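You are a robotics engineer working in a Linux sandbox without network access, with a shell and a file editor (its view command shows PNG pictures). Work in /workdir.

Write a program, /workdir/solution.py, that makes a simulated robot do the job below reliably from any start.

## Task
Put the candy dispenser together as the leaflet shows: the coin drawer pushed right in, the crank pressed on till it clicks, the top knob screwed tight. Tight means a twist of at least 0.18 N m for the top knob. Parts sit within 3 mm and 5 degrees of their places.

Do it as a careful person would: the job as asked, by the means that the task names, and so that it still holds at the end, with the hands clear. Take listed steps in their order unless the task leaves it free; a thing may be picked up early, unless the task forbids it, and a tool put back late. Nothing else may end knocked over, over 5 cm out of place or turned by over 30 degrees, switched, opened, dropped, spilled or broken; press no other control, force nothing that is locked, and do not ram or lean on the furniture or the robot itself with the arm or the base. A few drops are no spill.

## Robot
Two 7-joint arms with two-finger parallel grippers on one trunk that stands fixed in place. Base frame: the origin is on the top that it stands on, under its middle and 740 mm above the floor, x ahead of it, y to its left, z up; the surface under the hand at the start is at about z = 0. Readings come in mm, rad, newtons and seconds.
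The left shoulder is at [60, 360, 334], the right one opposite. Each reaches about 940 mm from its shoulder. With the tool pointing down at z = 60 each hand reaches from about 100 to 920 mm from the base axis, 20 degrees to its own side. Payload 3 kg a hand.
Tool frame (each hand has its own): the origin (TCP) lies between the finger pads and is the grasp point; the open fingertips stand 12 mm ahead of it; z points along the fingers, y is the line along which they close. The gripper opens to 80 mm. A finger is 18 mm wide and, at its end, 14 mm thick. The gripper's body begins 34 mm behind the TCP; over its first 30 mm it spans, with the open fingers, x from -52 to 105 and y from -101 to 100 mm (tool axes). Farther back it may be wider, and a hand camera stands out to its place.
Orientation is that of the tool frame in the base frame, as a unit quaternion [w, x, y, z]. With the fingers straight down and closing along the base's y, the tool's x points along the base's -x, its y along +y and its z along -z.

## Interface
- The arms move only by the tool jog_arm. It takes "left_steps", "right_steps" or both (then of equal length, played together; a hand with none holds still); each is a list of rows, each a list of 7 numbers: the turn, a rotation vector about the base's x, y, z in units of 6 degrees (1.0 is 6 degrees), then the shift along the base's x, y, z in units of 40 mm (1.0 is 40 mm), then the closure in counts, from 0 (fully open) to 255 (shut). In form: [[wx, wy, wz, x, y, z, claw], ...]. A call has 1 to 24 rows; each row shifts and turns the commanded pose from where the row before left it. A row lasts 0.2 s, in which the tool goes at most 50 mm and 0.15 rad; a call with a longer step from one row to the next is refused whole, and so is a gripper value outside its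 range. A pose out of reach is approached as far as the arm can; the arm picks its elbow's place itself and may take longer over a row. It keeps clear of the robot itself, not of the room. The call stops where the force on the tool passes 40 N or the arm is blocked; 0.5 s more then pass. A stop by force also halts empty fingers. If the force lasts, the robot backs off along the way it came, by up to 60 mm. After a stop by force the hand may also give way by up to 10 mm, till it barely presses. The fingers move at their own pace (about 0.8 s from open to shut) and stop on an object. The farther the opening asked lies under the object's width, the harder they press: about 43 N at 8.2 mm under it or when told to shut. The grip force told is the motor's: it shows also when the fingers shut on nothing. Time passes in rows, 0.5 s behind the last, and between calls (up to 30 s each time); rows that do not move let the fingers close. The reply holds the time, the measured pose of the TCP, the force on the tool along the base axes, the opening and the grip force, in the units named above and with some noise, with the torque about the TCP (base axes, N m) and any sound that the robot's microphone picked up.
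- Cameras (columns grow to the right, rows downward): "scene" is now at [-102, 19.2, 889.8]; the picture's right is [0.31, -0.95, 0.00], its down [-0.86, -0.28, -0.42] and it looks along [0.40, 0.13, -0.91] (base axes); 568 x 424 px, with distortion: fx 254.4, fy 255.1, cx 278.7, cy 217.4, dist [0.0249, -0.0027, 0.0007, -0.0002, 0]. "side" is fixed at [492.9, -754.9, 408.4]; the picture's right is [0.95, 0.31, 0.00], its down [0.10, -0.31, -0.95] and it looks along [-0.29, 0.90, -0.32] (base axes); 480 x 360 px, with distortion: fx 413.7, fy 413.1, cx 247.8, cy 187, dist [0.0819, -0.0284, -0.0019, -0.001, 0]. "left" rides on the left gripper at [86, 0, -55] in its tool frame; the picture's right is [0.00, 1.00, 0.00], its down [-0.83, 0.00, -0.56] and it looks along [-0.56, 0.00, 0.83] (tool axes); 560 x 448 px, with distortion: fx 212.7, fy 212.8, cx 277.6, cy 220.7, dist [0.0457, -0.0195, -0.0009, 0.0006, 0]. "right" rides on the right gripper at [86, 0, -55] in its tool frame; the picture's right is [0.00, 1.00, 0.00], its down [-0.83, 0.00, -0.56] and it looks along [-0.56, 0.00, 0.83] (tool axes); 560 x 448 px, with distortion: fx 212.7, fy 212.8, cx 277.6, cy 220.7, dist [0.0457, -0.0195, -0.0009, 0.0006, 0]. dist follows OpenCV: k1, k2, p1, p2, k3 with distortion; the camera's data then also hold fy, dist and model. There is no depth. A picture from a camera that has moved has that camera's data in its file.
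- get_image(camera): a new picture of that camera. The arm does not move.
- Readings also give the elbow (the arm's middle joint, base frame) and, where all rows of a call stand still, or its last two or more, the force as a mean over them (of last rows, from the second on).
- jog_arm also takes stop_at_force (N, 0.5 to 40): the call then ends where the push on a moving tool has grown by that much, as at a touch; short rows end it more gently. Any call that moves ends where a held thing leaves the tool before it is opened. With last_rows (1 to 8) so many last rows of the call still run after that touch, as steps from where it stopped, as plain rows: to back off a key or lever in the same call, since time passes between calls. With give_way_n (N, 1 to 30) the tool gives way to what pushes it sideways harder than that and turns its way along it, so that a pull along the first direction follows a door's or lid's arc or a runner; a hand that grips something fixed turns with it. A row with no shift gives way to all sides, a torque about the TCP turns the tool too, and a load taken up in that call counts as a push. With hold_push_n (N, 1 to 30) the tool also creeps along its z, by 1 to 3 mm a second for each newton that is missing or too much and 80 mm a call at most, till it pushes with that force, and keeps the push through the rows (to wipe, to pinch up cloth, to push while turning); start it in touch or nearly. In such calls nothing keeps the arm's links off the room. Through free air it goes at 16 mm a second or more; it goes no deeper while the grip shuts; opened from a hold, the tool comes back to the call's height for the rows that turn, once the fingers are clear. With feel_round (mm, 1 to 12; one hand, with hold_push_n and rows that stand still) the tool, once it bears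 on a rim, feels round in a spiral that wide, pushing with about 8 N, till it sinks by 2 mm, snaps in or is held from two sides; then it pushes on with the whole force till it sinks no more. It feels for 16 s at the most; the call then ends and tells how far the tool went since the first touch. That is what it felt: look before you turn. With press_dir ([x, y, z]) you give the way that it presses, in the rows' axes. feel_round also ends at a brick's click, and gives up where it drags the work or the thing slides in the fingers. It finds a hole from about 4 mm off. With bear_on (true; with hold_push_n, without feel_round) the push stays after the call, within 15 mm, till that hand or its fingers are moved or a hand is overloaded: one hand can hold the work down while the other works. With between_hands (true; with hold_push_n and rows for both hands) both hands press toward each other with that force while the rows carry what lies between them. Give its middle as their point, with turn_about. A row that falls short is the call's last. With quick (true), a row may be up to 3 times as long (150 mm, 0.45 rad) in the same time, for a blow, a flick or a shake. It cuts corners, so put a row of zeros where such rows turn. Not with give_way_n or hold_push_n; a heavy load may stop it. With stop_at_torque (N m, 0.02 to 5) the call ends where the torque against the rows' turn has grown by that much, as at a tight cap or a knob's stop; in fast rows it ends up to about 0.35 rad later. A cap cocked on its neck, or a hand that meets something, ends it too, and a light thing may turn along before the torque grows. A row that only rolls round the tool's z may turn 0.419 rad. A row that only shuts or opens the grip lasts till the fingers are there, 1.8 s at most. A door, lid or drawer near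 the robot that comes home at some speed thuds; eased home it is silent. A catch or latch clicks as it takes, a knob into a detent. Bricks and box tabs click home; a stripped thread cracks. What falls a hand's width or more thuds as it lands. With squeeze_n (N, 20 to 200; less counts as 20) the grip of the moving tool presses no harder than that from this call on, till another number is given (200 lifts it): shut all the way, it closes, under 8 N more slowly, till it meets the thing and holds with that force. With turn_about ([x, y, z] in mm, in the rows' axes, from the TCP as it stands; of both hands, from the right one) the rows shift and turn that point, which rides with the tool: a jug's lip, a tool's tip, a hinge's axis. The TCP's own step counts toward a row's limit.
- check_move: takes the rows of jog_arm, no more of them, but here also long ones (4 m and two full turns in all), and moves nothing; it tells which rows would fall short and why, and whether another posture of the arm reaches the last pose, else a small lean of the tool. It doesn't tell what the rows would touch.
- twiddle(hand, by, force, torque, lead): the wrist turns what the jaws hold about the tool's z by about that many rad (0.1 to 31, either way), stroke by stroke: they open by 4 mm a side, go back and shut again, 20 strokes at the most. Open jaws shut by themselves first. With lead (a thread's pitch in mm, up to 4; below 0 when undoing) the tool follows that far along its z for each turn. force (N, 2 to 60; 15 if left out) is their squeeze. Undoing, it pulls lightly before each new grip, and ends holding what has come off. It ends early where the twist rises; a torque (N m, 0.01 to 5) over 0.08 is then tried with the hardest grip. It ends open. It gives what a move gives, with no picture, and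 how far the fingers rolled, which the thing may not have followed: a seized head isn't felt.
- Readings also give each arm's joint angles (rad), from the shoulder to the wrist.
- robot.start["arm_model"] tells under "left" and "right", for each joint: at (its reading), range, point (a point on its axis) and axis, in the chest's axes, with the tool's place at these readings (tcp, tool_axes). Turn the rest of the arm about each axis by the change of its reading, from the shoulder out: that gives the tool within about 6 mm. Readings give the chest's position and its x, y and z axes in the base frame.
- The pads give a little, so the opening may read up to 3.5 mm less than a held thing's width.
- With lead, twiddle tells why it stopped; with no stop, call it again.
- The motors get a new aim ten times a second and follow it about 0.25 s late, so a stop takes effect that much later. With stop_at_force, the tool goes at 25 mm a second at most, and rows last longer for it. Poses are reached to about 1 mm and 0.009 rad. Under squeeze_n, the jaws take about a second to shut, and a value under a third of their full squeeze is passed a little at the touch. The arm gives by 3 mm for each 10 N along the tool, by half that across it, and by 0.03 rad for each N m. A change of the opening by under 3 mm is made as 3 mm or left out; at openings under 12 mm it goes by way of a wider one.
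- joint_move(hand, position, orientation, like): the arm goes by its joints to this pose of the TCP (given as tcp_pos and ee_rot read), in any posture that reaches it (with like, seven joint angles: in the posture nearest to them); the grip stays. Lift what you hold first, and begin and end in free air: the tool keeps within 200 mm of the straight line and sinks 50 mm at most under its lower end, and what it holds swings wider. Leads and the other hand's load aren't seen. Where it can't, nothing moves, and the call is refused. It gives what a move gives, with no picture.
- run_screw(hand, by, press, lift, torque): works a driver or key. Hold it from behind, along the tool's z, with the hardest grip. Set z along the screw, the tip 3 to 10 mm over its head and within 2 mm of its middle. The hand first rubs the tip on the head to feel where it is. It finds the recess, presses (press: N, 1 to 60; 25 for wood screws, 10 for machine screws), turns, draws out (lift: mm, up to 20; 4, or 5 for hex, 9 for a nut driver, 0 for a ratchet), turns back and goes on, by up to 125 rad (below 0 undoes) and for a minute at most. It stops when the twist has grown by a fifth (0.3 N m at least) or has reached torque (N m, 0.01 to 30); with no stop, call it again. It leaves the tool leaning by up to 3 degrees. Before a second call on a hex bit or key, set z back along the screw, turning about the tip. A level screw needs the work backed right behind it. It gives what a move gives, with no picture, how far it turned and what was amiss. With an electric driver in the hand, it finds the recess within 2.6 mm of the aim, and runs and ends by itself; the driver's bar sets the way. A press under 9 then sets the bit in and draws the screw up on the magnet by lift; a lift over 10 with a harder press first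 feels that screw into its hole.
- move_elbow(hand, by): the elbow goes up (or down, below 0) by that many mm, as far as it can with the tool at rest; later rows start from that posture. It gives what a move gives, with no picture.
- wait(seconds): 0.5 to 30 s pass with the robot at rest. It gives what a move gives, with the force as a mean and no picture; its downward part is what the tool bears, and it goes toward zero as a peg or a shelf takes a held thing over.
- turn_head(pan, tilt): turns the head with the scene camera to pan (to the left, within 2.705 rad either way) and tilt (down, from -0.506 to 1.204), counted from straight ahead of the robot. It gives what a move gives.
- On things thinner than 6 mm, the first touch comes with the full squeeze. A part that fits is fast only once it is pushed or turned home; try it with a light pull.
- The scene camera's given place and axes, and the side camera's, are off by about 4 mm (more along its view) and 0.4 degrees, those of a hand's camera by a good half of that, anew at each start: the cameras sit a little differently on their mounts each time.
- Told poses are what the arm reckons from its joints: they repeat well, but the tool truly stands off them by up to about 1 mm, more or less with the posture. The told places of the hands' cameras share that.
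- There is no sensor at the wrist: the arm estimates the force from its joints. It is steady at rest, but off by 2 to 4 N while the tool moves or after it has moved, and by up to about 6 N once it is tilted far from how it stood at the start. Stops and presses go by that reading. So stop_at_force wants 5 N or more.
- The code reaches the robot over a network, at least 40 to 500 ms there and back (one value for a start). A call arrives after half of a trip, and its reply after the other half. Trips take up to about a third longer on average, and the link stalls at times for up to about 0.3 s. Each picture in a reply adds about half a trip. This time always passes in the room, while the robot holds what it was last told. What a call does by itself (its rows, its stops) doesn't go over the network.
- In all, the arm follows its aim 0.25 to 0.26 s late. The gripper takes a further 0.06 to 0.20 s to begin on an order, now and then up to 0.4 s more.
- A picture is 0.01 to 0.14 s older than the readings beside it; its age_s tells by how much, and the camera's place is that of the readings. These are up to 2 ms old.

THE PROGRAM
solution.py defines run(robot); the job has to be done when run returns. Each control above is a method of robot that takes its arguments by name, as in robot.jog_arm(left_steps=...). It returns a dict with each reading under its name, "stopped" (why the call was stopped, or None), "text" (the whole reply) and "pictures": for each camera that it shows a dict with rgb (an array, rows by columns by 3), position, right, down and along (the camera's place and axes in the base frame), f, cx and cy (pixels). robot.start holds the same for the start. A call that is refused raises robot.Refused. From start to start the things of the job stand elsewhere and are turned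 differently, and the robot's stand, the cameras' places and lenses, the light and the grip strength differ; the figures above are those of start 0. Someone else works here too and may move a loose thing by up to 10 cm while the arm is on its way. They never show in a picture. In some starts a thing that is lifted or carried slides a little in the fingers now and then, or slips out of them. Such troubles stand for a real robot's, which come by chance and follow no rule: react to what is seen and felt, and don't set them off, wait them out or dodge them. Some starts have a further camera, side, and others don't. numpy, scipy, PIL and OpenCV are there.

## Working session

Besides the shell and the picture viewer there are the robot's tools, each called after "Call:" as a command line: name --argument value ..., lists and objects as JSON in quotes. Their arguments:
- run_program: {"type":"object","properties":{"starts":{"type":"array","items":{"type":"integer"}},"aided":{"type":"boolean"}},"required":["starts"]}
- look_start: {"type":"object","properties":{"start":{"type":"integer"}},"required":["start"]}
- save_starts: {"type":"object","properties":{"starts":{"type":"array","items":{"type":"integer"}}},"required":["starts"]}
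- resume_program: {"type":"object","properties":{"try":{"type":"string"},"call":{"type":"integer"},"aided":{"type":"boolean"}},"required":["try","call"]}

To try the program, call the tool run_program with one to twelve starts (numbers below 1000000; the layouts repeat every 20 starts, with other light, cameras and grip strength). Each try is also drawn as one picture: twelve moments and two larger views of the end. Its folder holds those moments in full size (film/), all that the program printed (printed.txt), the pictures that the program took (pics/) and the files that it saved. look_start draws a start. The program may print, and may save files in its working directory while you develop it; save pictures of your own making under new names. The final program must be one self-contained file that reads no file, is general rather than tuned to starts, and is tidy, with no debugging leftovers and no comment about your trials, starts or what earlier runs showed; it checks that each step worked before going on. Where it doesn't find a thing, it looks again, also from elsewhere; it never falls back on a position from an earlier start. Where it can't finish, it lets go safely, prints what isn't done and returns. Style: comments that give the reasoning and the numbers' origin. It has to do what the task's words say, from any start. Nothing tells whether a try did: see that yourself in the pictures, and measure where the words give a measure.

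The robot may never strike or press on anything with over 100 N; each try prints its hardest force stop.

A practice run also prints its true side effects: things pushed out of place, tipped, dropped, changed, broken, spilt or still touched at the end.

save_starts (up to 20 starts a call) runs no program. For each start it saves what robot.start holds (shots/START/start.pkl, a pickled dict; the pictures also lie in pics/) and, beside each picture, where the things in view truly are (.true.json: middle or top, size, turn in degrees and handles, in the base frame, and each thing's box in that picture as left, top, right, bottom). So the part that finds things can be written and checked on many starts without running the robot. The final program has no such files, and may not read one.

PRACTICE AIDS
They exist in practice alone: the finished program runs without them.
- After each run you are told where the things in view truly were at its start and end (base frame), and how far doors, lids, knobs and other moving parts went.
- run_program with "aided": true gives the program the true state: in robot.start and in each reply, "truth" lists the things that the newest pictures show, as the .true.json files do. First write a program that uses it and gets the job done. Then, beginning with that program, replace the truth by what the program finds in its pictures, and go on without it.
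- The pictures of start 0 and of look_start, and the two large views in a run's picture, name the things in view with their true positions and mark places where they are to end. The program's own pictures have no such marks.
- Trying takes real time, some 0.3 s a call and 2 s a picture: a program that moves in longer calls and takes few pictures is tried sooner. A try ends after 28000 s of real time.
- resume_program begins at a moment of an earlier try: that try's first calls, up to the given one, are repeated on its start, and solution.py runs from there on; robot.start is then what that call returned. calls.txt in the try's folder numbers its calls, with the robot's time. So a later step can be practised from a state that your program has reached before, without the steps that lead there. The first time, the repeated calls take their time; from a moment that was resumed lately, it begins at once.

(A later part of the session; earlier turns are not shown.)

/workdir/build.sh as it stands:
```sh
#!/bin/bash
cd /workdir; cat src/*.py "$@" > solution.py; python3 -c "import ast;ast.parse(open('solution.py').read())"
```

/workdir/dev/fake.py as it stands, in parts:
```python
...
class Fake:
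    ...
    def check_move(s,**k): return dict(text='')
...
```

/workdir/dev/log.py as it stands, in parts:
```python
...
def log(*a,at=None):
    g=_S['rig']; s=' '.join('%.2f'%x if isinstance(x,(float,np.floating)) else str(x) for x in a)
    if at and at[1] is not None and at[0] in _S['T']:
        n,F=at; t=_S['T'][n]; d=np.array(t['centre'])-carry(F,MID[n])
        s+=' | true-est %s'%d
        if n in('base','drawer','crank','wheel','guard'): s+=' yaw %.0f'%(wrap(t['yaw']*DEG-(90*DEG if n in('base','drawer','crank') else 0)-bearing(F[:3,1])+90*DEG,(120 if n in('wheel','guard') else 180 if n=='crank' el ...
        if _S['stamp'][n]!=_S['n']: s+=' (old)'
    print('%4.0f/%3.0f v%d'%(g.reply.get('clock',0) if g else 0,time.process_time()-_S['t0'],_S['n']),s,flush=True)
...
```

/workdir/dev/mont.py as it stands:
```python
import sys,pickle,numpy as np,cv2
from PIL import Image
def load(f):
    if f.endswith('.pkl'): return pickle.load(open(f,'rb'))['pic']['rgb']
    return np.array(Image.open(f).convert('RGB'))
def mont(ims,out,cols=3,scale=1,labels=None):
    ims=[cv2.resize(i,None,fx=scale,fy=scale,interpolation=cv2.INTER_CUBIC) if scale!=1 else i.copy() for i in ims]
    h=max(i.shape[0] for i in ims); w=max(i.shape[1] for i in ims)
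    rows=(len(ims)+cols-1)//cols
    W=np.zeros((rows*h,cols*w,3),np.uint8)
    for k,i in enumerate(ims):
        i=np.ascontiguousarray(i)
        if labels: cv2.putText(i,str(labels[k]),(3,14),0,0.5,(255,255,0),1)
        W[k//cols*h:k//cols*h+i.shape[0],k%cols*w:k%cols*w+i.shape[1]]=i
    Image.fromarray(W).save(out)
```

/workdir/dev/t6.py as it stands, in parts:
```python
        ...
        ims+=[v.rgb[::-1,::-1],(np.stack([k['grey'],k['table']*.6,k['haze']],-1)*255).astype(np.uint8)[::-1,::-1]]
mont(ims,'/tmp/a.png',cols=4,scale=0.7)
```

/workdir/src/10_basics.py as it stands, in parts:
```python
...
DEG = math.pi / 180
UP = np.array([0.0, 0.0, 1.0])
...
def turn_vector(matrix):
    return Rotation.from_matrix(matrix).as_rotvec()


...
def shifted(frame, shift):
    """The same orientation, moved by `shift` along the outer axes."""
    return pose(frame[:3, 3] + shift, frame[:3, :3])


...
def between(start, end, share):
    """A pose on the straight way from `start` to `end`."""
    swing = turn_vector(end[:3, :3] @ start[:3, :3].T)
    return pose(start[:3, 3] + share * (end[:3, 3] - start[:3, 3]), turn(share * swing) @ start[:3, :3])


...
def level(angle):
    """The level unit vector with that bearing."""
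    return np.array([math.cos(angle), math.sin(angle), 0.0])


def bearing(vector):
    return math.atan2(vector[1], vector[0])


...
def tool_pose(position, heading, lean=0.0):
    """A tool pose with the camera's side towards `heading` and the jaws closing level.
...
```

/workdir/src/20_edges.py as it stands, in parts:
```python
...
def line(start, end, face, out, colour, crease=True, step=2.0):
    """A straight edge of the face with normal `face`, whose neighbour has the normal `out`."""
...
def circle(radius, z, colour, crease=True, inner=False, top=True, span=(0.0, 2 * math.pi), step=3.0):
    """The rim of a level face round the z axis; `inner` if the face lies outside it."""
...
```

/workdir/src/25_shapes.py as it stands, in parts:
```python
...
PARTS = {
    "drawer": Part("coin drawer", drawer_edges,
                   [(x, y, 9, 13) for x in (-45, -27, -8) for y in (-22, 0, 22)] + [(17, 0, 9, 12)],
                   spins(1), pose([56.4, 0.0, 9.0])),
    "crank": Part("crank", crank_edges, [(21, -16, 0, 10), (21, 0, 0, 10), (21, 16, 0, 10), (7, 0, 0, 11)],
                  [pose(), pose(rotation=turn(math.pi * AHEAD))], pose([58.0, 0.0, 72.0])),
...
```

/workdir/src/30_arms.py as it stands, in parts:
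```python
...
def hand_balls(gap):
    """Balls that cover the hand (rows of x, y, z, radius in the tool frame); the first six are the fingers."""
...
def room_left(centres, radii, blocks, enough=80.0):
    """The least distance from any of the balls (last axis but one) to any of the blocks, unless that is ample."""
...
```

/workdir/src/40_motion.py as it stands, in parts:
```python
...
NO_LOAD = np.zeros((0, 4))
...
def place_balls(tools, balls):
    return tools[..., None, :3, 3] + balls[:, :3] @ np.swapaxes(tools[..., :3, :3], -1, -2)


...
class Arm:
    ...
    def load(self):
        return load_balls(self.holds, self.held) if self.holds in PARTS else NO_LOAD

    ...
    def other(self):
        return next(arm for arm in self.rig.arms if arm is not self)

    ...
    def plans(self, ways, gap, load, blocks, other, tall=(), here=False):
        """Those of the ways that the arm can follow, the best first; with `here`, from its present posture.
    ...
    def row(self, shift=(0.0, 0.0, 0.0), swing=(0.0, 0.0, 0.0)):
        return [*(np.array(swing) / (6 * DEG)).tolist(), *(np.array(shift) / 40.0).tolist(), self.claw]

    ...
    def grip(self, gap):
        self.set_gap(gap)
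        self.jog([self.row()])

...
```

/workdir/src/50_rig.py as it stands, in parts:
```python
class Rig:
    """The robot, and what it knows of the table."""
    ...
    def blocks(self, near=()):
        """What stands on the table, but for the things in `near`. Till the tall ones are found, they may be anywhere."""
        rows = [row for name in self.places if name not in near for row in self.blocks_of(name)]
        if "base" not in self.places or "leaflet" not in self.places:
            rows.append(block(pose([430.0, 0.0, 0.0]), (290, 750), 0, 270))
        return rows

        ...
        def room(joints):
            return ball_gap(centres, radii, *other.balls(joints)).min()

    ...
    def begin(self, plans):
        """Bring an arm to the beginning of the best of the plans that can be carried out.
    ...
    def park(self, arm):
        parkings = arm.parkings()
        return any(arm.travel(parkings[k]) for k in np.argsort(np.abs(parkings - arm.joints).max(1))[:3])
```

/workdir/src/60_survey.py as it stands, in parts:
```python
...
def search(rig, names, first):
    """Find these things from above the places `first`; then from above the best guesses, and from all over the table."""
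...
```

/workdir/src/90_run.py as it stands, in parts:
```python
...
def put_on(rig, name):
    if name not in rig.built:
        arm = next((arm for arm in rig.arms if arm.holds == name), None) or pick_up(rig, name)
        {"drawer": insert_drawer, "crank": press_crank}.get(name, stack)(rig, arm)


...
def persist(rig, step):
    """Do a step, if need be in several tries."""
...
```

```bash
cd /workdir; sed -n 18,100p runs/028_start116/printed.txt | cut -c1-250; echo; grep -n "" runs/028_start103/calls.txt | sed -n 118,150p; tail -30 runs/028_start103/full.txt | cut -c1-200
```

```text
  52/ 35 v5 base 0.66 544 | true-est [ 1.   1.6 -0.7] yaw 1
  91/ 36 v6 find base 0.93 | true-est [0. 3. 0.] yaw 17
  91/ 36 v6 front [None, None, None, None]
  94/ 37 v7 front [np.float64(0.0), None, None, None]
  94/ 42 v7 here 0.73
  94/ 42 v7 STEP putting on the coin drawer
 105/ 42 v7 take drawer left lean 45 cost 1.06
 106/ 42 v8 find drawer 0.84 | true-est [-4.   3.1  0. ] yaw -6
 106/ 42 v8 find globe 0.58 | true-est [-1.   1.   0.5]
 110/ 43 v9 lying drawer 0.43 170 | true-est [1.1 0.9 0. ] yaw -0
 129/ 43 v10 base 0.48 63 | true-est [ 1.8  0.8 -0. ] yaw 1
 133/ 43 v11 base 0.50 207 | true-est [ 0.  -0.6 -0.2] yaw -0
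 138/ 44 v12 doorstep 0.39 [-8.   0.7 -0. ] | true-est [ 1.2 -0.9  0. ] yaw -0
 138/ 44 v12 base 0.45 188 | true-est [-0.2 -0.5 -0.4] yaw -0
 155/ 44 v13 base 0.46 230 | true-est [-0.2 -1.3  0.3] yaw 1
 155/ 44 v13 deep 0.00 0.80 | true-est [ 0.6  0.2 -0.1] yaw -0
 160/ 44 v13 STEP pushing the drawer home
 162/ 45 v14 base 0.60 553 | true-est [ 1.6  1.8 -0.1] yaw 1
 166/ 45 v15 base 0.43 212 | true-est [-0.  -0.5 -0.1] yaw -0
 174/ 45 v16 base 0.45 285 | true-est [ 0.  -0.7  0.5] yaw 0
 174/ 45 v16 out 0.13 [5.9 2.8 1.8] | true-est [ 0.2 -0.9  0. ] yaw 0
 178/ 45 v16 STEP putting on the crank
 188/ 52 v16 take crank left lean 30 cost 1.89
 189/ 53 v17 find crank 0.90 | true-est [ 0.6  3.1 -0. ] yaw -5
 193/ 53 v18 lying crank 0.68 61 | true-est [-0.2  1.2 -0. ] yaw 2
 201/ 53 v18    > stopped in row 9 (left hand): the held thing left the tool; the commanded pose is now the measured one
 201/ 53 v18 SETBACK it slipped out of the fingers
 215/ 58 v19 find crank 0.89 | true-est [ 1.5 -0.6 -0. ] yaw 0
 236/ 67 v19 take crank left lean 30 cost 2.54
 237/ 68 v20 find crank 0.90 | true-est [-1.1  4.4 -0. ] yaw 0
 241/ 68 v21 lying crank 0.77 60 | true-est [ 0.9  1.4 -0. ] yaw 0
 274/ 71 v21 take crank left lean 52 cost 0.78
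 275/ 71 v22 find globe 0.01 | true-est [-30.   -2.    0.5]
 275/ 71 v22 find crank 0.88 | true-est [-1.4  2.4 -0. ] yaw 0
 279/ 71 v23 lying crank 0.60 62 | true-est [ 0.7  1.  -0. ] yaw -4
 300/ 72 v24 base 0.55 554 | true-est [1.6 2.5 0.2] yaw 1
 303/ 73 v25 base 0.38 345 | true-est [ 0.3  0.  -0.6] yaw 0
 308/ 73 v25 holder right lean -25 0.18
 318/ 74 v26 base 0.35 346 | true-est [ 0.3  0.1 -0.2] yaw -0
 318/ 74 v26 in hand crank 45.30 (0.5, 52, array([-0.3,  0. , -0.1]), array([-0.1,  0.1,  0.1])) (0.53, 56, array([ 2.5,  0.3, -2.4]), array([-0.5,  6.4,  0.4])) | true-est [ 1.2  1.  -1.1] yaw -0
 327/ 74 v26 on pin 1.98 | true-est [ 0.5  0.6 -1.2] yaw -1
 330/ 74 v26    > heard: snap
 330/ 74 v26 push 14.00 True
 344/ 74 v26 STEP putting on the dispensing wheel
 351/ 76 v26 take wheel left lean 47 cost 0.88
 352/ 77 v27 find wheel 0.93 | true-est [ 3. -2.  0.] yaw 1
 354/ 77 v28 lying wheel 0.99 217 | true-est [ 0.8 -0.5 -0. ] yaw 0
 370/ 78 v30 base 0.69 549 | true-est [ 2.2 -0.8 -0.5] yaw -0
 370/ 78 v30 rod [ 1.9 -0.3 -0. ] 0.68 88
 370/ 78 v30 in hand wheel 19.60 (0.7, 128, array([-0.2,  0. , -1.5]), array([-0.1, -0.3, -0. ])) (0.79, 127, array([-0.2,  0.3, -1.6]), array([-2.4, -0.1,  2.8])) | true-est [ 1.  -1.1 -0.1] yaw -5
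 379/ 78 v30 threading 258.00 | true-est [ 0.1 -0.1 -0.8] yaw -5
 385/ 78 v30 down 0.00 | true-est [ 0.2  0.1 -0.8] yaw -5
 388/ 78 v31 seated wheel [-0.9 -1.3 -1.9] [ 0.3 -0.4 -7.6] 0.90 227 | true-est [ 3.1 -0.9  0. ] yaw -7
 389/ 78 v31 STEP putting on the guard plate
 395/ 80 v31 take guard left lean 47 cost 0.36
 396/ 80 v32 find guard 0.90 | true-est [-4. -2.  0.] yaw -2
 399/ 81 v33 lying guard 0.99 245 | true-est [-1.   0.1  0. ] yaw 0
 418/ 81 v35 base 0.75 514 | true-est [-0.8 -2.  -0.9] yaw 1
 418/ 81 v35 rod [ 0.  -1.2  0. ] 0.63 88
 418/ 82 v35 in hand guard 20.20 (0.83, 170, array([-1. ,  0. , -0.2]), array([ 0.1,  1.8, -0.1])) (0.83, 170, array([-1. ,  0.2, -0.3]), array([0.4, 2. , 0.1])) | true-est [-1.3 -1.   0.6] yaw 1
 425/ 82 v35 threading 258.00 | true-est [-0.   0.   1.1] yaw 0
 430/ 82 v35 down 0.00 | true-est [-0.9  0.3  1.2] yaw 0
 433/ 82 v36 seated guard [-0.3  0.4 -1.7] [-0.1 -1.   1.6] 0.87 250 | true-est [-0.9 -2.1  0. ] yaw 2
 435/ 82 v36 STEP putting on the globe gasket
 460/ 88 v36 take gasket right lean 47 cost 0.47
 462/ 88 v37 find gasket 0.75 | true-est [-1.  -2.   0.3]
 462/ 88 v37 find globe 0.71 | true-est [-1.   1.   0.5]
 464/ 88 v38 lying gasket 0.83 157 | true-est [-0.1 -0.9  0.3]
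 479/ 89 v40 base 0.65 613 | true-est [-0.4 -0.2 -0.3] yaw 1
 479/ 89 v40 rod [ 0.1 -0.  -0. ] 0.74 88
 479/ 89 v40 in hand gasket 6.50 (0.6, 122, array([ 2.8, -0.1,  1. ]), array([ 0. , -1.1, -0.4])) (0.72, 122, array([ 3.2, -0.3,  1.5]), array([-0.3, -2. , -0.4])) | true-est [ 2.9 -0.1  2. ]
 484/ 89 v41 base 0.40 129 | true-est [-0.2 -0.3  0.3] yaw 0
 484/ 90 v41 in hand gasket 6.50 (0.55, 122, array([ 0.2, -0.1,  0.1]), array([-0. , -0.7, -0.1])) (0.54, 121, array([-0.2, -0.2,  0.8]), array([-0.7, -0.6, -0.4])) | true-est [0.3 1.  0.8]
 488/ 90 v41 down 0.00 | true-est [-0.6  0.6  0. ]
 491/ 90 v42 seated gasket [0.1 1.3 2.5] [ 0.2  0.7 -0. ] 0.50 155 | true-est [0.7 0.6 0.3]
 493/ 90 v42 STEP putting on the globe
 496/ 91 v42 take globe right lean 0 cost 0.19
 497/ 91 v43 find globe 0.86 | true-est [2.  1.  0.5]
 499/ 91 v44 lying globe 0.41 387 | true-est [-0.6 -0.2  0.5]
 515/ 92 v46 base 0.48 784 | true-est [-0.1  0.8 -0. ] yaw 0
 515/ 92 v46 rod [ 0.7  0.3 -0. ] 0.60 88
 515/ 92 v46 in hand globe 66.50 (0.28, 358, array([-0.4, -0.1,  0. ]), array([-0.1, -0.1, -0. ])) (0.29, 358, array([-0.5, -0.4,  0. ]), array([-0.3, -0. , -0. ])) | true-est [ 0.1  0.7 -0. ]
 520/ 92 v47 base 0.93 158 | true-est [-0.5  0.5  0.1] yaw 1

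118:118 209.1 s get_image
119:119 212.9 s jog_arm
120:120 219.7 s joint_move
121:121 223.1 s joint_move
122:122 223.2 s check_move
123:123 224.5 s joint_move
124:124 225.6 s joint_move
125:125 225.8 s check_move
126:126 227.2 s joint_move
127:127 227.4 s check_move
128:128 228.5 s joint_move
129:129 228.7 s check_move
130:130 231.4 s joint_move
131:131 233.1 s joint_move
132:132 235.7 s joint_move
133:133 235.8 s check_move
134:134 237.1 s joint_move
135:135 237.3 s check_move
136:136 239.3 s jog_arm
137:137 247.3 s joint_move
138:138 249.3 s joint_move
139:139 251.1 s joint_move
140:140 251.2 s check_move
141:141 252.5 s joint_move
142:142 253.6 s joint_move
143:143 253.7 s check_move
144:144 254.9 s joint_move
145:145 256.2 s joint_move
146:146 256.4 s check_move
147:147 257.7 s joint_move
148:148 258.8 s joint_move
149:149 259.0 s check_move
150:150 261.8 s joint_move
361.3 v21 joint_move left   | pos [195.6, -162.0, 331.5] F [-3.2, 0.1, 1.1] M [-0.12, -0.14, -0.04] gap 17.9 | 
364.2 v21 joint_move left   | pos [475.9, 233.0, 428.9] F [-0.3, -0.8, -0.2] M [0.11, 0.08, 0.01] gap 17.9 | 
365.8 v21 joint_move left   | pos [289.9, 639.6, 470.1] F [-0.8, -0.7, 0.5] M [0.19, -0.12, -0.08] gap 17.9 | 
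368.4 v21 joint_move right   | pos [194.4, -162.0, 331.2] F [1.2, -0.6, 0.4] M [-0.05, 0.26, -0.28] gap 24.0 | 
377.3 v21 joint_move right   | pos [291.1, -640.0, 469.4] F [0.3, 0.0, -0.4] M [-0.17, 0.18, -0.16] gap 24.0 | 
380.1 v21 joint_move left   | pos [476.1, 224.9, 433.3] F [-0.5, -0.2, 1.4] M [0.09, -0.12, -0.06] gap 17.9 | 
382.6 v21 joint_move left   | pos [167.5, -166.4, 331.9] F [-1.7, 1.9, 0.9] M [-0.21, -0.03, -0.02] gap 17.9 | 
384.7 v21 joint_move right   | pos [290.2, -639.8, 470.1] F [0.6, 0.3, -1.3] M [-0.12, 0.16, -0.18] gap 24.0 | 
386.5 v21 joint_move left   | pos [166.6, -166.8, 331.8] F [-1.8, 2.0, 0.9] M [-0.18, -0.07, 0.05] gap 17.9 | 
387.9 v21 joint_move right   | pos [290.2, -639.8, 470.1] F [0.5, 0.6, -1.1] M [-0.14, 0.15, -0.2] gap 24.0 | 
389.2 v21 joint_move left   | pos [195.0, -161.9, 331.6] F [-0.2, 0.1, 0.2] M [-0.18, 0.08, -0.13] gap 17.9 | 
390.7 v21 joint_move right   | pos [290.3, -639.8, 470.1] F [0.5, 0.4, -1.2] M [-0.12, 0.14, -0.15] gap 24.0 | 
391.8 v21 joint_move left   | pos [195.0, -161.9, 331.6] F [-0.5, 0.0, 0.4] M [-0.18, 0.06, -0.15] gap 17.9 | 
394.0 v21 joint_move left   | pos [475.9, 235.0, 428.5] F [0.4, -0.2, 1.4] M [0.11, -0.09, -0.04] gap 17.9 | 
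396.3 v21 joint_move left   | pos [291.2, 638.9, 469.9] F [-1.6, 0.8, 0.6] M [-0.12, -0.17, -0.11] gap 17.9 | 
398.8 v21 joint_move right   | pos [194.4, -161.7, 331.4] F [1.3, -0.1, -0.4] M [-0.06, 0.15, 0.0] gap 24.0 | 
400.0 v21 joint_move right   | pos [194.8, -161.9, 331.5] F [2.1, -0.2, -0.1] M [-0.06, 0.21, -0.11] gap 24.0 | 
409.2 v21 joint_move right   | pos [290.6, -640.0, 469.8] F [0.1, 1.3, -0.1] M [-0.14, 0.1, -0.27] gap 24.0 | 
412.0 v21 joint_move left   | pos [477.8, 224.8, 433.2] F [-0.9, 0.8, 1.8] M [0.06, -0.12, -0.14] gap 17.9 | 
413.8 v21 joint_move left   | pos [166.5, -165.3, 331.5] F [-1.4, -3.3, 1.5] M [0.25, -0.1, -0.27] gap 17.9 | 
416.0 v21 joint_move right   | pos [289.8, -639.9, 469.9] F [0.9, 0.2, 0.0] M [-0.04, 0.21, -0.27] gap 24.0 | 
417.9 v21 joint_move left   | pos [166.9, -166.4, 331.4] F [0.5, -0.9, 1.2] M [0.05, 0.14, -0.23] gap 17.9 | 
419.3 v21 joint_move right   | pos [289.8, -639.9, 469.9] F [1.1, 0.0, -0.3] M [-0.04, 0.25, -0.28] gap 24.0 | 
420.6 v21 joint_move left   | pos [194.2, -162.6, 331.5] F [-2.4, -1.6, 0.6] M [0.02, -0.11, -0.12] gap 17.9 | 
422.0 v21 joint_move right   | pos [289.8, -640.0, 469.9] F [1.2, 0.3, -0.4] M [-0.04, 0.25, -0.27] gap 24.0 | 
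423.1 v21 joint_move left   | pos [194.5, -162.5, 331.3] F [-2.4, -1.6, 0.6] M [0.02, -0.11, -0.11] gap 17.9 | 
425.9 v21 joint_move left   | pos [476.0, 232.0, 429.0] F [-1.8, -2.0, 1.8] M [0.28, -0.09, -0.01] gap 17.9 | 
428.2 v21 joint_move left   | pos [289.9, 639.2, 470.0] F [0.2, -2.1, 1.2] M [0.27, -0.13, -0.04] gap 17.9 | 
430.8 v21 joint_move right   | pos [194.2, -161.5, 331.1] F [1.4, 0.2, -0.5] M [-0.11, 0.19, -0.11] gap 24.0 | 
432.1 v21 joint_move right   | pos [194.6, -161.7, 331.4] F [1.3, 0.1, -0.6] M [-0.11, 0.21, -0.13] gap 24.0 | 
```

View /workdir/runs/028_start116/film.png

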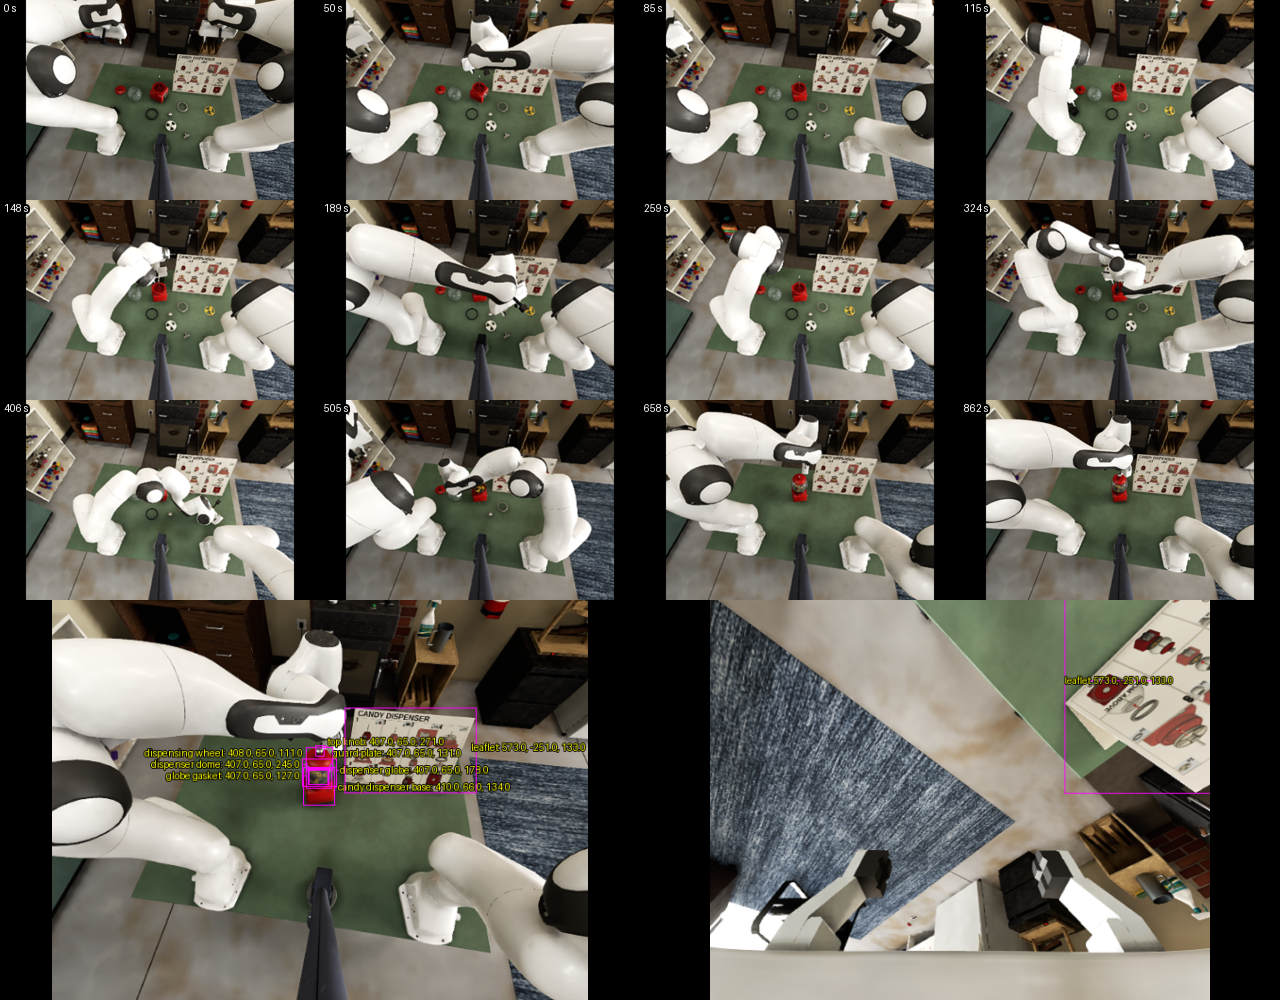

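```bash
cd /workdir && cat src/30_arms.py; cat >> dev/log.py <<'E'
_cf=Arm.can_follow
def _can(s,goals):
    rb=s.rig.robot; poses=[s.tool,*goals]
    rows=[s.row(e[:3,3]-b[:3,3],turn_vector(e[:3,:3]@b[:3,:3].T)) for b,e in zip(poses,poses[1:])]
    t=rb.check_move(**{f"{s.name}_steps":rows})['text']; ok="would fall short" not in t
    if not ok: log('   > check',s.name,goals[-1][:3,3],'head %.0f lean %.0f'%(bearing(goals[-1][:3,0])/DEG,math.asin(goals[-1][2,0])/DEG),s.joints,t.replace('\n',' ')[:330])
    return ok
Arm.can_follow=_can
E
cat > dev/res.py <<'E'

# resume helper: rebuild the rig's knowledge from a saved view, and go on with the steps from there
def restore(robot,run_dir,view,mounts=None):
    rig=Rig(robot); d=STATE
    rig.table=np.array(d['table'],np.float32); rig.places={k:np.array(v) for k,v in d['places'].items()}; rig.built=list(d['built'])
    for a in rig.arms: a.mount=np.array(d['mounts'][a.name])
    return rig
def run(robot):
    rig=restore(robot,None,None)
    PREP(rig)
    steps=[("placing the base", place_base)] if 'drawer' not in rig.built else []
    for name, part in PARTS.items():
        steps.append((f"putting on the {part.title}", lambda rig, name=name: put_on(rig, name)))
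        if name == "drawer" and not PUSHED: steps.append(("pushing the drawer home", push_drawer))
        if name==UNTIL: break
    else: steps.append(("tightening the knob", tighten_knob))
    for t,s in steps:
        log('STEP',t); persist(rig,s)
    log('END')
E
cat > dev/mkres.py <<'E'
# usage: mkres.py RUN VIEW [until] [pushed] [prep code]   -> writes dev/state.py
import sys,pickle,glob,numpy as np
run,view=sys.argv[1],int(sys.argv[2]); until=sys.argv[3] if len(sys.argv)>3 else None
pushed=len(sys.argv)>4 and sys.argv[4]=='1'; prep=sys.argv[5] if len(sys.argv)>5 else 'pass'
d=pickle.load(open('/workdir/runs/%s/v%03d.pkl'%(run,view),'rb')); mounts={}
for f in sorted(glob.glob('/workdir/runs/%s/v*.pkl'%run)):
    e=pickle.load(open(f,'rb'))
    n=e.get('arm') or ('right' if e['other'][0][0][1]>0 else 'left')
    mounts[n]=(np.linalg.inv(e['tool'])@e['camera']).tolist()
st=dict(table=d['table'].tolist(),places={k:v.tolist() for k,v in d['places'].items()},built=d['built'],mounts=mounts,held=None if d['held'] is None else d['held'].tolist(),holds=d['holds'])
open('/workdir/dev/state.py','w').write('\nSTATE=%r\nUNTIL=%r\nPUSHED=%r\ndef PREP(rig):\n    %s\n'%(st,until,pushed,prep))
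print(d['built'],list(d['places']),d['holds'],list(mounts))
E
python3 dev/mkres.py 028_start103 21 crank 1 "globals()['TRIES']=1"; ./build.sh dev/log.py dev/state.py dev/res.py
```

```text
# ---------------------------------------------------------------------------
# The arms' geometry and the room that they have
# ---------------------------------------------------------------------------

class Chain:
    """An arm's joints. Every method takes many postures at once."""

    # Balls that cover the links, measured in pictures of the arm: the joint at whose
    # point they are anchored, their offsets along the axes of two joints, their radius.
    LINKS = (
        [(1, 1, side, 2, 0, 60) for side in (-72, 0, 72)]                  # shoulder
        + [(1, 2, out, 2, 0, 60) for out in (100, 190, 280)]               # upper arm
        + [(3, 3, side, 2, 0, 60) for side in (-55, 55)]                   # elbow
        + [(5, 4, -back, 5, 0, 60) for back in (380, 300, 220)]            # forearm
        + [(5, 4, -back, 5, side, size) for back, size in ((140, 42), (70, 46), (0, 54)) for side in (-72, 0, 72)]
        + [(6, 6, -back, 5, 0, 52) for back in (75, 120)])                 # wrist
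    SHOULDER, UPPER, WRIST = slice(0, 3), slice(0, 11), slice(17, None)
    SIZES = np.array([link[-1] for link in LINKS], float)

    def __init__(self, start, hand):
        model = start["arm_model"][hand]
        chest = pose(start["chest position"], np.array(start["chest axes"], float).T)
        self.rest = np.array(model["at"], float)
        self.low, self.high = np.array(model["range"], float).T
        self.points = carry(chest, model["point"])
        self.axes = unit(np.array(model["axis"], float) @ chest[:3, :3].T)
        self.tool = chest @ pose(model["tcp"], Rotation.from_matrix(np.array(model["tool_axes"]).T).as_matrix())
        self.sense = np.sign(self.axes[0, 2])   # the two arms count their rolling joints in opposite senses
        self.cross = np.array([[[0, -z, y], [z, 0, -x], [-y, x, 0]] for x, y, z in self.axes])

    def frames(self, joints):
        """The tool's poses, and a point and the direction of each joint's axis."""
        change = np.atleast_2d(joints) - self.rest
        count = len(change)
        rotation, shift = np.broadcast_to(np.eye(3), (count, 3, 3)), np.zeros((count, 3))
        points, axes = np.empty((count, 7, 3)), np.empty((count, 7, 3))
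        for j, cross in enumerate(self.cross):
            points[:, j], axes[:, j] = rotation @ self.points[j] + shift, rotation @ self.axes[j]
            angle = change[:, j, None, None]
            rotation = rotation @ (np.eye(3) + np.sin(angle) * cross + (1 - np.cos(angle)) * (cross @ cross))
            shift = points[:, j] - rotation @ self.points[j]
        tools = np.zeros((count, 4, 4))
        tools[:, :3, :3], tools[:, :3, 3] = rotation @ self.tool[:3, :3], rotation @ self.tool[:3, 3] + shift
        tools[:, 3, 3] = 1.0
        return tools, points, axes

    def solve(self, goals, joints, rounds, ease=0.0):
        """Joints that reach the goals with the least motion, as jog_arm finds them.

        Also gives what is left of the way and how freely the tool can move there.
        With `ease`, the spare freedom is used to keep the joints off their limits.
        """
        lever = 300.0   # mm that count as much as a radian
        for step in range(rounds + 1):
            tools, points, axes = self.frames(joints)
            swing = goals[..., :3, :3] @ tools[:, :3, :3].transpose(0, 2, 1)
            sine = (swing - swing.transpose(0, 2, 1))[:, [2, 0, 1], [1, 2, 0]] / 2
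            angle = np.arctan2(np.linalg.norm(sine, axis=1), (np.trace(swing, axis1=1, axis2=2) - 1) / 2)
            error = np.concatenate([(goals[..., :3, 3] - tools[:, :3, 3]) / lever, angle[:, None] * unit(sine + 1e-8)], 1)
            size = np.linalg.norm(error, axis=1)
            columns = np.concatenate([np.cross(axes, tools[:, None, :3, 3] - points) / lever, axes], 2)
            square = columns.transpose(0, 2, 1) @ columns
            if step == rounds:
                return joints, size, np.sqrt(np.maximum(np.linalg.eigvalsh(square)[:, 0], 0.0))
            share = (2 * joints - self.low - self.high) / (self.high - self.low)
            drift = -ease * share ** 3 * (step < rounds - 4)
            error = error * np.minimum(1.0, 0.5 / np.maximum(size, 1e-9))[:, None] - (drift[:, None] @ columns)[:, 0]
            move = (columns @ np.linalg.solve(square + 1e-3 * np.eye(6), error[..., None]))[..., 0]
            joints = np.clip(joints + move + drift, self.low, self.high)

    def balls(self, joints):
        _, points, axes = self.frames(joints)
        axes[:, ::2] *= self.sense
        return np.stack([points[:, anchor] + first * axes[:, i] + second * axes[:, j]
                         for anchor, i, first, j, second, _ in self.LINKS], 1)

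    def seeds(self, position):
        """Postures to start a search from: the elbow up or to either side, the wrist every way."""
        towards = self.sense * bearing(position - self.points[1])
        return np.clip([[towards + elbow, 0.4, -elbow, 2.0, roll, bend, twist]
                        for elbow in (-0.9, 0.0, 0.9)
                        for roll, bend in ((0.0, 1.0), (1.6, 1.3), (-1.6, 1.3))
                        for twist in (-2.4, 0.8)], self.low, self.high)


def hand_balls(gap):
    """Balls that cover the hand (rows of x, y, z, radius in the tool frame); the first six are the fingers."""
    return np.array(
        [(0, side * (gap / 2 + y), z, 10) for y, z in ((7, 2), (14, -12), (19, -27)) for side in (-1, 1)]
        + [(0, y, -52, 24) for y in np.linspace(-84, 84, 7)] + [(0, y, -80, 33) for y in np.linspace(-70, 70, 5)]
        + [(-40, -8, -56, 17), (-40, 8, -56, 17), (-38, 0, -84, 22)]      # the plate on its back
        + [(90, -9, -64, 21), (90, 9, -64, 21), (58, 0, -82, 24)]         # the camera on its bracket
        + [(0, 0, -135, 48), (58, 0, -142, 34), (-58, 0, -142, 34)], float)


def block(frame, half=(0.0, 0.0), radius=0.0, top=0.0, middle=(0.0, 0.0)):
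    """An upright box with rounded corners that stands on the table: a row for `room_left`."""
    x, y, _ = carry(frame, [*middle, 0.0])
    return x, y, bearing(frame[:3, 0]), *half, radius, top


def room_left(centres, radii, blocks, enough=80.0):
    """The least distance from any of the balls (last axis but one) to any of the blocks, unless that is ample."""
    least = np.full(centres.shape[:-1], 1e3)
    xs, ys, lowest = centres[..., 0].copy(), centres[..., 1].copy(), centres[..., 2] - radii
    for x, y, angle, half_x, half_y, radius, top in blocks:
        reach = enough + np.max(radii) + radius + math.hypot(half_x, half_y)
        near = np.nonzero((lowest < top + 60.0) & (np.abs(xs - x) < reach) & (np.abs(ys - y) < reach))
        cos, sin, east, north, above = math.cos(angle), math.sin(angle), xs[near] - x, ys[near] - y, centres[..., 2][near] - top
        long, wide = np.abs(cos * east + sin * north) - half_x, np.abs(cos * north - sin * east) - half_y
        beside = np.hypot(np.maximum(long, 0.0), np.maximum(wide, 0.0)) + np.minimum(np.maximum(long, wide), 0.0) - radius
        distance = np.hypot(np.maximum(beside, 0.0), np.maximum(above, 0.0)) + np.minimum(np.maximum(beside, above), 0.0)
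        least[near] = np.minimum(least[near], distance)
    return (least - radii).min(-1)


def ball_gap(centres, radii, others, other_radii):
    """The least distance between two sets of balls."""
    square = ((centres ** 2).sum(-1)[..., :, None] + (others ** 2).sum(-1)[..., None, :]
              - 2 * centres @ np.swapaxes(others, -1, -2))
    return (np.sqrt(np.maximum(square, 0.0)) - radii[:, None] - other_radii).min((-1, -2))


def robot_blocks(chains):
    """The camera mast (foot, plate and the pole that leans back) and the arms' feet and columns."""
    origin = pose()
    blocks = [block(origin, radius=60, top=50), block(origin, (100, 35), 2, 112, (-25, 0))]
    blocks += [block(origin, radius=32, top=z, middle=(25 - 0.21 * z, 0)) for z in (250, 400, 550, 700, 950)]
    for chain in chains:
        foot = pose(chain.points[0])
        blocks += [block(foot, radius=57, top=330), block(foot, (55, 75), 20, 60, (-80, 0))]
        blocks += [block(foot, (30, 0), radius, top, (-30, 0)) for radius, top in ((72, 45), (66, 90), (60, 140))]
    return blocks


def behind_blocks(points, eye, blocks):
    """Which of the points any of the blocks holds or hides from `eye`."""
    hidden = np.zeros(len(points), bool)
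    for x, y, angle, half_x, half_y, radius, top in blocks:
        to_block = inverse(pose([x, y, 0.0], spin(angle)))
        local, source = carry(to_block, points), carry(to_block, eye)
        if half_x or half_y:
            corner = np.array([half_x + radius, half_y + radius, top])
            hidden |= behind_box(local, source, -corner, corner)
        else:
            hidden |= behind_drum(local, source, radius, 0.0, top)
    return hidden
['drawer'] ['base', 'leaflet', 'dome', 'guard', 'wheel', 'gasket', 'ring', 'globe', 'knob', 'crank'] None ['right', 'left']
```

Call:
resume_program --try "028_start103" --call 119 --aided true

```text
start 103: the program crashed; ended at 237 s after 16 calls; force stops 0; side effects: none; picture: runs/029_start103/film.png
truly, at the start (base frame, mm): candy dispenser base middle [202.0, 175.0, 134.0], turned 30.0 degrees; dispensing wheel middle [200.0, 322.0, 11.0], turned 5.0 degrees; guard plate middle [371.0, 90.0, 9.0], turned -128.0 degrees; globe gasket middle [147.0, 20.0, 5.0], turned -13.0 degrees; dispenser globe middle [463.0, 273.0, 53.0], turned -91.0 degrees; top ring middle [337.0, -142.0, 6.0], turned 37.0 degrees; dispenser dome middle [406.0, 436.0, 14.0], turned 154.0 degrees; coin drawer middle [164.0, 571.0, 11.0], turned 47.0 degrees; dispenser crank middle [75.0, -180.0, 9.0], turned 104.0 degrees; top knob middle [190.0, -196.0, 13.0], turned -113.0 degrees; leaflet middle [548.0, -196.0, 133.0], turned -91.0 degrees
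truly, at the end (base frame, mm): candy dispenser base middle [261.0, 178.0, 134.0], turned 0.0 degrees; dispensing wheel middle [200.0, 322.0, 11.0], turned 5.0 degrees; guard plate middle [371.0, 90.0, 9.0], turned -128.0 degrees; globe gasket middle [147.0, 20.0, 5.0], turned -13.0 degrees; dispenser globe middle [463.0, 273.0, 53.0], turned -91.0 degrees; top ring middle [337.0, -142.0, 6.0], turned 37.0 degrees; dispenser dome middle [406.0, 436.0, 14.0], turned 154.0 degrees; coin drawer middle [261.0, 138.0, 20.0], turned 0.0 degrees; dispenser crank middle [75.0, -180.0, 9.0], turned 104.0 degrees; top knob middle [190.0, -196.0, 13.0], turned -113.0 degrees; leaflet middle [548.0, -196.0, 133.0], turned -91.0 degrees
 lean 30 [0.7 0.  0.5 2.1 0.5 1.2 1.2] left hand would fall short: row 4 (row 4: the arm would meet the robot's body; short by 27.0 mm and 0.0 rad; no clear posture reaches the last pose from here; it does with the tool turned by [-0.227, -0.035, 0.122] rad about the base axes)
 226/  6 v0    > check left [  82.8 -181.6   16.4] head -170 lean 30 [0.7 0.  0.5 2.1 0.5 1.2 1.2] left hand would fall short: row 4 (row 4: the arm would meet the robot's body; short by 28.0 mm and 0.0 rad; no clear posture reaches the last pose from here; it does with the tool turned by [-0.227, -0.035, 0.122] rad about the base axes)
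 227/  7 v0    > check left [  82.8 -181.6   16.4] head -170 lean 42 [0.6 0.1 0.5 2.  0.7 1.3 1. ] left hand would fall short: row 4 (row 4: the arm would meet the robot's body; short by 7.0 mm and 0.0 rad; no clear posture reaches the last pose from here; it does with the tool turned by [-0.192, -0.035, 0.175] rad about the base axes)
 228/  7 v0    > check left [  82.8 -181.6   16.4] head -170 lean 42 [0.6 0.1 0.5 2.  0.7 1.3 1. ] left hand would fall short: row 4 (row 4: the arm would meet the robot's body; short by 5.0 mm and 0.0 rad; no clear posture reaches the last pose from here; it does with the tool turned by [-0.192, -0.035, 0.175] rad about the base axes)
 236/  8 v0    > check right [  82.8 -181.6   16.4] head -170 lean 42 [ 1.  -0.6 -0.3  2.6  0.3  1.7  0.6] right hand would fall short: row 4 (row 4: the arm would meet the robot's body; short by 7.0 mm and 0.0 rad; no clear posture reaches the last pose from here; it does with the tool turned by [-0.192, -0.035, 0.175] rad about the base axes)
 237/  8 v0    > check right [  82.8 -181.6   16.4] head -170 lean 42 [ 1.  -0.6 -0.3  2.6  0.3  1.7  0.6] right hand would fall short: row 4 (row 4: the arm would meet the robot's body; short by 7.0 mm and 0.0 rad; no clear posture reaches the last pose from here; it does with the tool turned by [-0.192, -0.035, 0.175] rad about the base axes)
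 237/  8 v0 SETBACK no arm can get there
Traceback (most recent call last):
  File "solution.py", line 2434, in run
    log('STEP',t); persist(rig,s)
                   ~~~~~~~^^^^^^^
  File "solution.py", line 2340, in persist
    raise Trouble(reason)
<run_path>.Trouble: no arm can get there
```

```bash
cd /workdir && cat > dev/e21.py <<'E'

import re
def run(robot):
    rig=restore(robot,None,None); rng=np.random.default_rng(1); out=[]
    for arm in rig.arms:
        rig.park(arm.other)
        side=1 if arm.name=='left' else -1
        pl=rig.plans([[tool_pose([300,0,400],math.pi,0.3)]],[arm],gap=80.,load=NO_LOAD,blocks=rig.blocks())
        rig.begin(pl); arm.grip(60.)
        n=0
        while n<330:
            c=np.array([[60,-360*side,0],[0,0,0],[60,360*side,0]][rng.choice(3,p=[.5,.25,.25])],float)
            a=rng.uniform(-125,125)*DEG if c[1] else rng.uniform(-100,100)*DEG
            z=rng.choice([16,16,16,40,80,150,250]); lean=rng.choice([-27,0,0,30,45,45])*DEG; head=rng.uniform(-180,180)*DEG
            start=tool_pose(c+250*level(a)+z*UP,head,lean); end=shifted(start,-220*level(a))
            # walk towards it in my own model; find the first pose that has 25 mm of room
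            line_=np.array([between(start,end,s) for s in np.linspace(0,1,45)])
            hb=hand_balls(60.); room=room_left(place_balls(line_,hb),hb[:,3],rig.fixed)
            if room.max()<45: continue
            k=np.flatnonzero(room>=45)[-1]; 
            if k>38: continue
            start=line_[k]; end=shifted(start,-70*level(a)); top=shifted(start,(400-z)*UP)
            if not arm.plans([[arm.tool,top,start]],60.,NO_LOAD,[],(arm.other.chain.points[1:2],np.array([75.])),here=True): continue
            poses=[arm.tool,top,start,end]
            rows=[arm.row(e[:3,3]-b[:3,3],turn_vector(e[:3,:3]@b[:3,:3].T)) for b,e in zip(poses,poses[1:])]
            t=robot.check_move(**{arm.name+'_steps':rows})['text']; n+=1
            out.append((arm.name,start,end,t,arm.joints,arm.other.joints))
            if n<4: print(t)
    pickle.dump((out,rig.fixed),open('probe.pkl','wb'))
E
./build.sh dev/log.py dev/state.py dev/res.py dev/e21.py
```

```text
(no output)
```

Call:
resume_program --try "028_start103" --call 119 --aided true

```text
start 103: the program ran to its end; ended at 428 s after 668 calls; force stops 0; side effects: none; picture: runs/030_start103/film.png
truly, at the start (base frame, mm): candy dispenser base middle [202.0, 175.0, 134.0], turned 30.0 degrees; dispensing wheel middle [200.0, 322.0, 11.0], turned 5.0 degrees; guard plate middle [371.0, 90.0, 9.0], turned -128.0 degrees; globe gasket middle [147.0, 20.0, 5.0], turned -13.0 degrees; dispenser globe middle [463.0, 273.0, 53.0], turned -91.0 degrees; top ring middle [337.0, -142.0, 6.0], turned 37.0 degrees; dispenser dome middle [406.0, 436.0, 14.0], turned 154.0 degrees; coin drawer middle [164.0, 571.0, 11.0], turned 47.0 degrees; dispenser crank middle [75.0, -180.0, 9.0], turned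 104.0 degrees; top knob middle [190.0, -196.0, 13.0], turned -113.0 degrees; leaflet middle [548.0, -196.0, 133.0], turned -91.0 degrees
truly, at the end (base frame, mm): candy dispenser base middle [261.0, 178.0, 134.0], turned 0.0 degrees; dispensing wheel middle [200.0, 322.0, 11.0], turned 5.0 degrees; guard plate middle [371.0, 90.0, 9.0], turned -128.0 degrees; globe gasket middle [147.0, 20.0, 5.0], turned -13.0 degrees; dispenser globe middle [463.0, 273.0, 53.0], turned -91.0 degrees; top ring middle [337.0, -142.0, 6.0], turned 37.0 degrees; dispenser dome middle [406.0, 436.0, 14.0], turned 154.0 degrees; coin drawer middle [261.0, 138.0, 20.0], turned 0.0 degrees; dispenser crank middle [75.0, -180.0, 9.0], turned 104.0 degrees; top knob middle [190.0, -196.0, 13.0], turned -113.0 degrees; leaflet middle [548.0, -196.0, 133.0], turned -91.0 degrees
left hand would fall short: row 3 (row 3: the arm would meet the other arm; short by 28.0 mm and 0.0 rad; no clear posture reaches the last pose from here; it does with the tool turned by [-0.209, 0.489, 0.0] rad about the base axes)
left hand would fall short: row 3 (row 3: the arm would meet the robot's body; short by 6.0 mm and 0.0 rad; no clear posture reaches the last pose from here; it does with the tool turned by [-0.14, 0.122, 0.192] rad about the base axes)
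every row is in reach
right hand would fall short: row 3 (row 3: the arm would meet the robot's body; short by 41.0 mm and 0.0 rad; no clear posture reaches the last pose from here)
every row is in reach
right hand would fall short: row 2, 3 (row 2: the arm would meet the other arm; short by 111.0 mm and 0.0 rad; no clear posture reaches the last pose from here; it does with the tool turned by [0.262, 0.419, -0.192] rad about the base axes)
```

```bash
cd /workdir && cat > /tmp/a.py <<'E'
exec(open('/workdir/dev/vis.py').read())
import re,collections
out,fixed=pickle.load(open('/workdir/runs/030_start103/probe.pkl','rb'))
hb=hand_balls(60.); rows=[]
cnt=collections.Counter()
for name,s,e,t,q,qo in out:
    m=re.search(r"short: row 3 \(row 3: ([^;]*); short by ([\d.]+)",t)
    cnt[(m.group(1) if m else t[:40] if 'every' in t else 'early '+re.search(r'\(row \d: ([^;]*)',t).group(1))]+=1
    if not m: continue
    p=between(e,s,float(m.group(2))/70); C=place_balls(p,hb)
    r=np.array([room_left(C[k:k+1],hb[k:k+1,3],fixed) for k in range(len(hb))]); k=r.argmin()
    which='mast' if abs(e[1,3])<180 and abs(C[k,1])<170 else ('own' if (C[k,1]>0)==(name=='left') else 'other')
    c0=np.array([60,360*np.sign(C[k,1]),0]) if which!='mast' else np.zeros(3)
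    rows.append((which,m.group(1)[-10:],r[k],k,C[k]-c0,p))
print(cnt)
for w in ('mast','own','other'):
  for why in set(r[1] for r in rows):
    R=[r for r in rows if r[0]==w and r[1]==why]
    if not R: continue
    print(w,why,len(R),np.percentile([r[2] for r in R],[0,10,50,90,100]))
    for r in sorted(R,key=lambda r:-r[2])[:9]: print('    ',round(r[2]),r[3],r[4].round(0))
pickle.dump(rows,open('/tmp/rows.pkl','wb'))
E
python3 /tmp/a.py
```

```text
Counter({'every row is in reach': 223, 'early the arm would meet the other arm': 209, "the arm would meet the robot's body": 180, 'the arm would meet the other arm': 46, "early the arm would meet the robot's body": 1, 'joint 4 at its end (1 is at the shoulder)': 1})
mast bot's body 40 [-15.41 -11.84  -1.34  22.79  33.95]
     34 1 [102.   6. 148.]
     33 21 [ 77. -13. 166.]
     31 0 [ 94. -44. 148.]
     25 17 [ 33.  67. 230.]
     23 26 [ 10.  55. 309.]
     21 26 [-32. -82. 309.]
     12 26 [ -2. -53. 309.]
     12 26 [ 39.  40. 209.]
     12 22 [  4.  14. 314.]
own  shoulder) 1 [20.62 20.62 20.62 20.62 20.62]
     21 21 [ 68.  54. 359.]
own bot's body 24 [-6.95  1.27 19.42 37.3  39.4 ]
     39 22 [ 84. -87. 125.]
     39 21 [ 31. 116. 125.]
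     38 21 [ 35. 113. 125.]
     37 22 [118.   4. 125.]
     34 21 [113. -23. 125.]
     33 22 [106. -42. 149.]
     28 21 [ 57. -94. 125.]
     28 6 [105.  31. 287.]
     27 22 [ 95.  -6. 359.]
other bot's body 116 [-0.74 14.76 35.   38.82 45.73]
     46 18 [109.  55. 148.]
     44 12 [ 99. -81. 125.]
     43 6 [107.  69. 117.]
     42 12 [ 99. -78. 132.]
     42 21 [114.  46. 144.]
     42 0 [118.   5.  79.]
     42 12 [125.  20. 117.]
     41 6 [114.  50. 117.]
     39 6 [123.  10. 132.]
other  other arm 46 [ 2.91  6.67 25.08 45.96 48.12]
     48 26 [ 99. -96. 344.]
     48 17 [137.  15. 230.]
     48 19 [122.   5. 218.]
     47 6 [123.  37. 196.]
     46 13 [134. -25. 230.]
     46 19 [119. -14. 218.]
     39 22 [108. -66.  96.]
     38 25 [118. -46. 350.]
     38 18 [112.   6. 218.]
```

```bash
cd /workdir && cat > /tmp/b.py <<'E'
exec(open('/workdir/dev/vis.py').read())
import re,collections
import matplotlib; matplotlib.use('Agg'); import matplotlib.pyplot as plt
out,fixed=pickle.load(open('/workdir/runs/030_start103/probe.pkl','rb'))
hb=hand_balls(60.)
fig,ax=plt.subplots(2,3,figsize=(18,11))
for name,s,e,t,q,qo in out:
    m=re.search(r"short: row 3 \(row 3: ([^;]*); short by ([\d.]+)",t)
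    if not m and 'every' not in t: 
        p=s; col='y'
    else: p=between(e,s,float(m.group(2))/70) if m else e; col='g' if not m else 'r' if 'body' in m.group(1) else 'm'
    C=place_balls(p,hb)
    r=np.array([room_left(C[k:k+1],hb[k:k+1,3],fixed) for k in range(len(hb))]); k=r.argmin()
    w=0 if abs(C[k,1])<170 else (1 if (C[k,1]>0)==(name=='left') else 2)
    c0=np.array([60,360*np.sign(C[k,1]),0]) if w else np.zeros(3)
    d=C[k]-c0
    ax[0,w].plot(r[k],d[2],col+'o',ms=4)
    if d[2]<160: ax[1,w].plot(math.degrees(bearing(d)),r[k],col+'o',ms=4)
plt.savefig('/tmp/a.png',dpi=80)
E
python3 /tmp/b.py 2>&1 | tail -3
```

```text
    import matplotlib; matplotlib.use('Agg'); import matplotlib.pyplot as plt
    ^^^^^^^^^^^^^^^^^
ModuleNotFoundError: No module named 'matplotlib'
```

```bash
cd /workdir && cat > /tmp/b.py <<'E'
exec(open('/workdir/dev/vis.py').read())
import re,collections
out,fixed=pickle.load(open('/workdir/runs/030_start103/probe.pkl','rb'))
hb=hand_balls(60.)
im=np.full((900,1500,3),255,np.uint8); COL=dict(y=(200,200,0),g=(0,170,0),r=(255,0,0),m=(200,0,200))
for w in range(3):
    for r in range(-20,61,10):
        x=w*500+150+r*5; cv2.line(im,(x,0),(x,440),(220,220,220)); cv2.putText(im,str(r),(x,450),0,.4,(0,0,0))
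        y=800-r*5; cv2.line(im,(w*500,y),(w*500+480,y),(220,220,220)); cv2.putText(im,str(r),(w*500,y),0,.4,(0,0,0))
    for z in range(0,401,100): cv2.putText(im,str(z),(w*500,430-z),0,.4,(0,0,0))
for name,s,e,t,q,qo in out:
    m=re.search(r"short: row 3 \(row 3: ([^;]*); short by ([\d.]+)",t)
    if not m and 'every' not in t: 
        p=s; col='y'
    else: p=between(e,s,float(m.group(2))/70) if m else e; col='g' if not m else 'r' if 'body' in m.group(1) else 'm'
    C=place_balls(p,hb)
    r=np.array([room_left(C[k:k+1],hb[k:k+1,3],fixed) for k in range(len(hb))]); k=r.argmin()
    w=0 if abs(C[k,1])<170 else (1 if (C[k,1]>0)==(name=='left') else 2)
    c0=np.array([60,360*np.sign(C[k,1]),0]) if w else np.zeros(3)
    d=C[k]-c0
    cv2.circle(im,(int(w*500+150+r[k]*5),int(430-d[2]+np.random.randn()*2)),3,COL[col],-1)
    if d[2]<160: cv2.circle(im,(int(w*500+250+math.degrees(bearing(d))*1.3),int(800-r[k]*5)),3,COL[col],-1)
cv2.imwrite('/tmp/a.png',im[...,::-1])
E
python3 /tmp/b.py 2>&1 | tail -3
```

```text
(no output)
```

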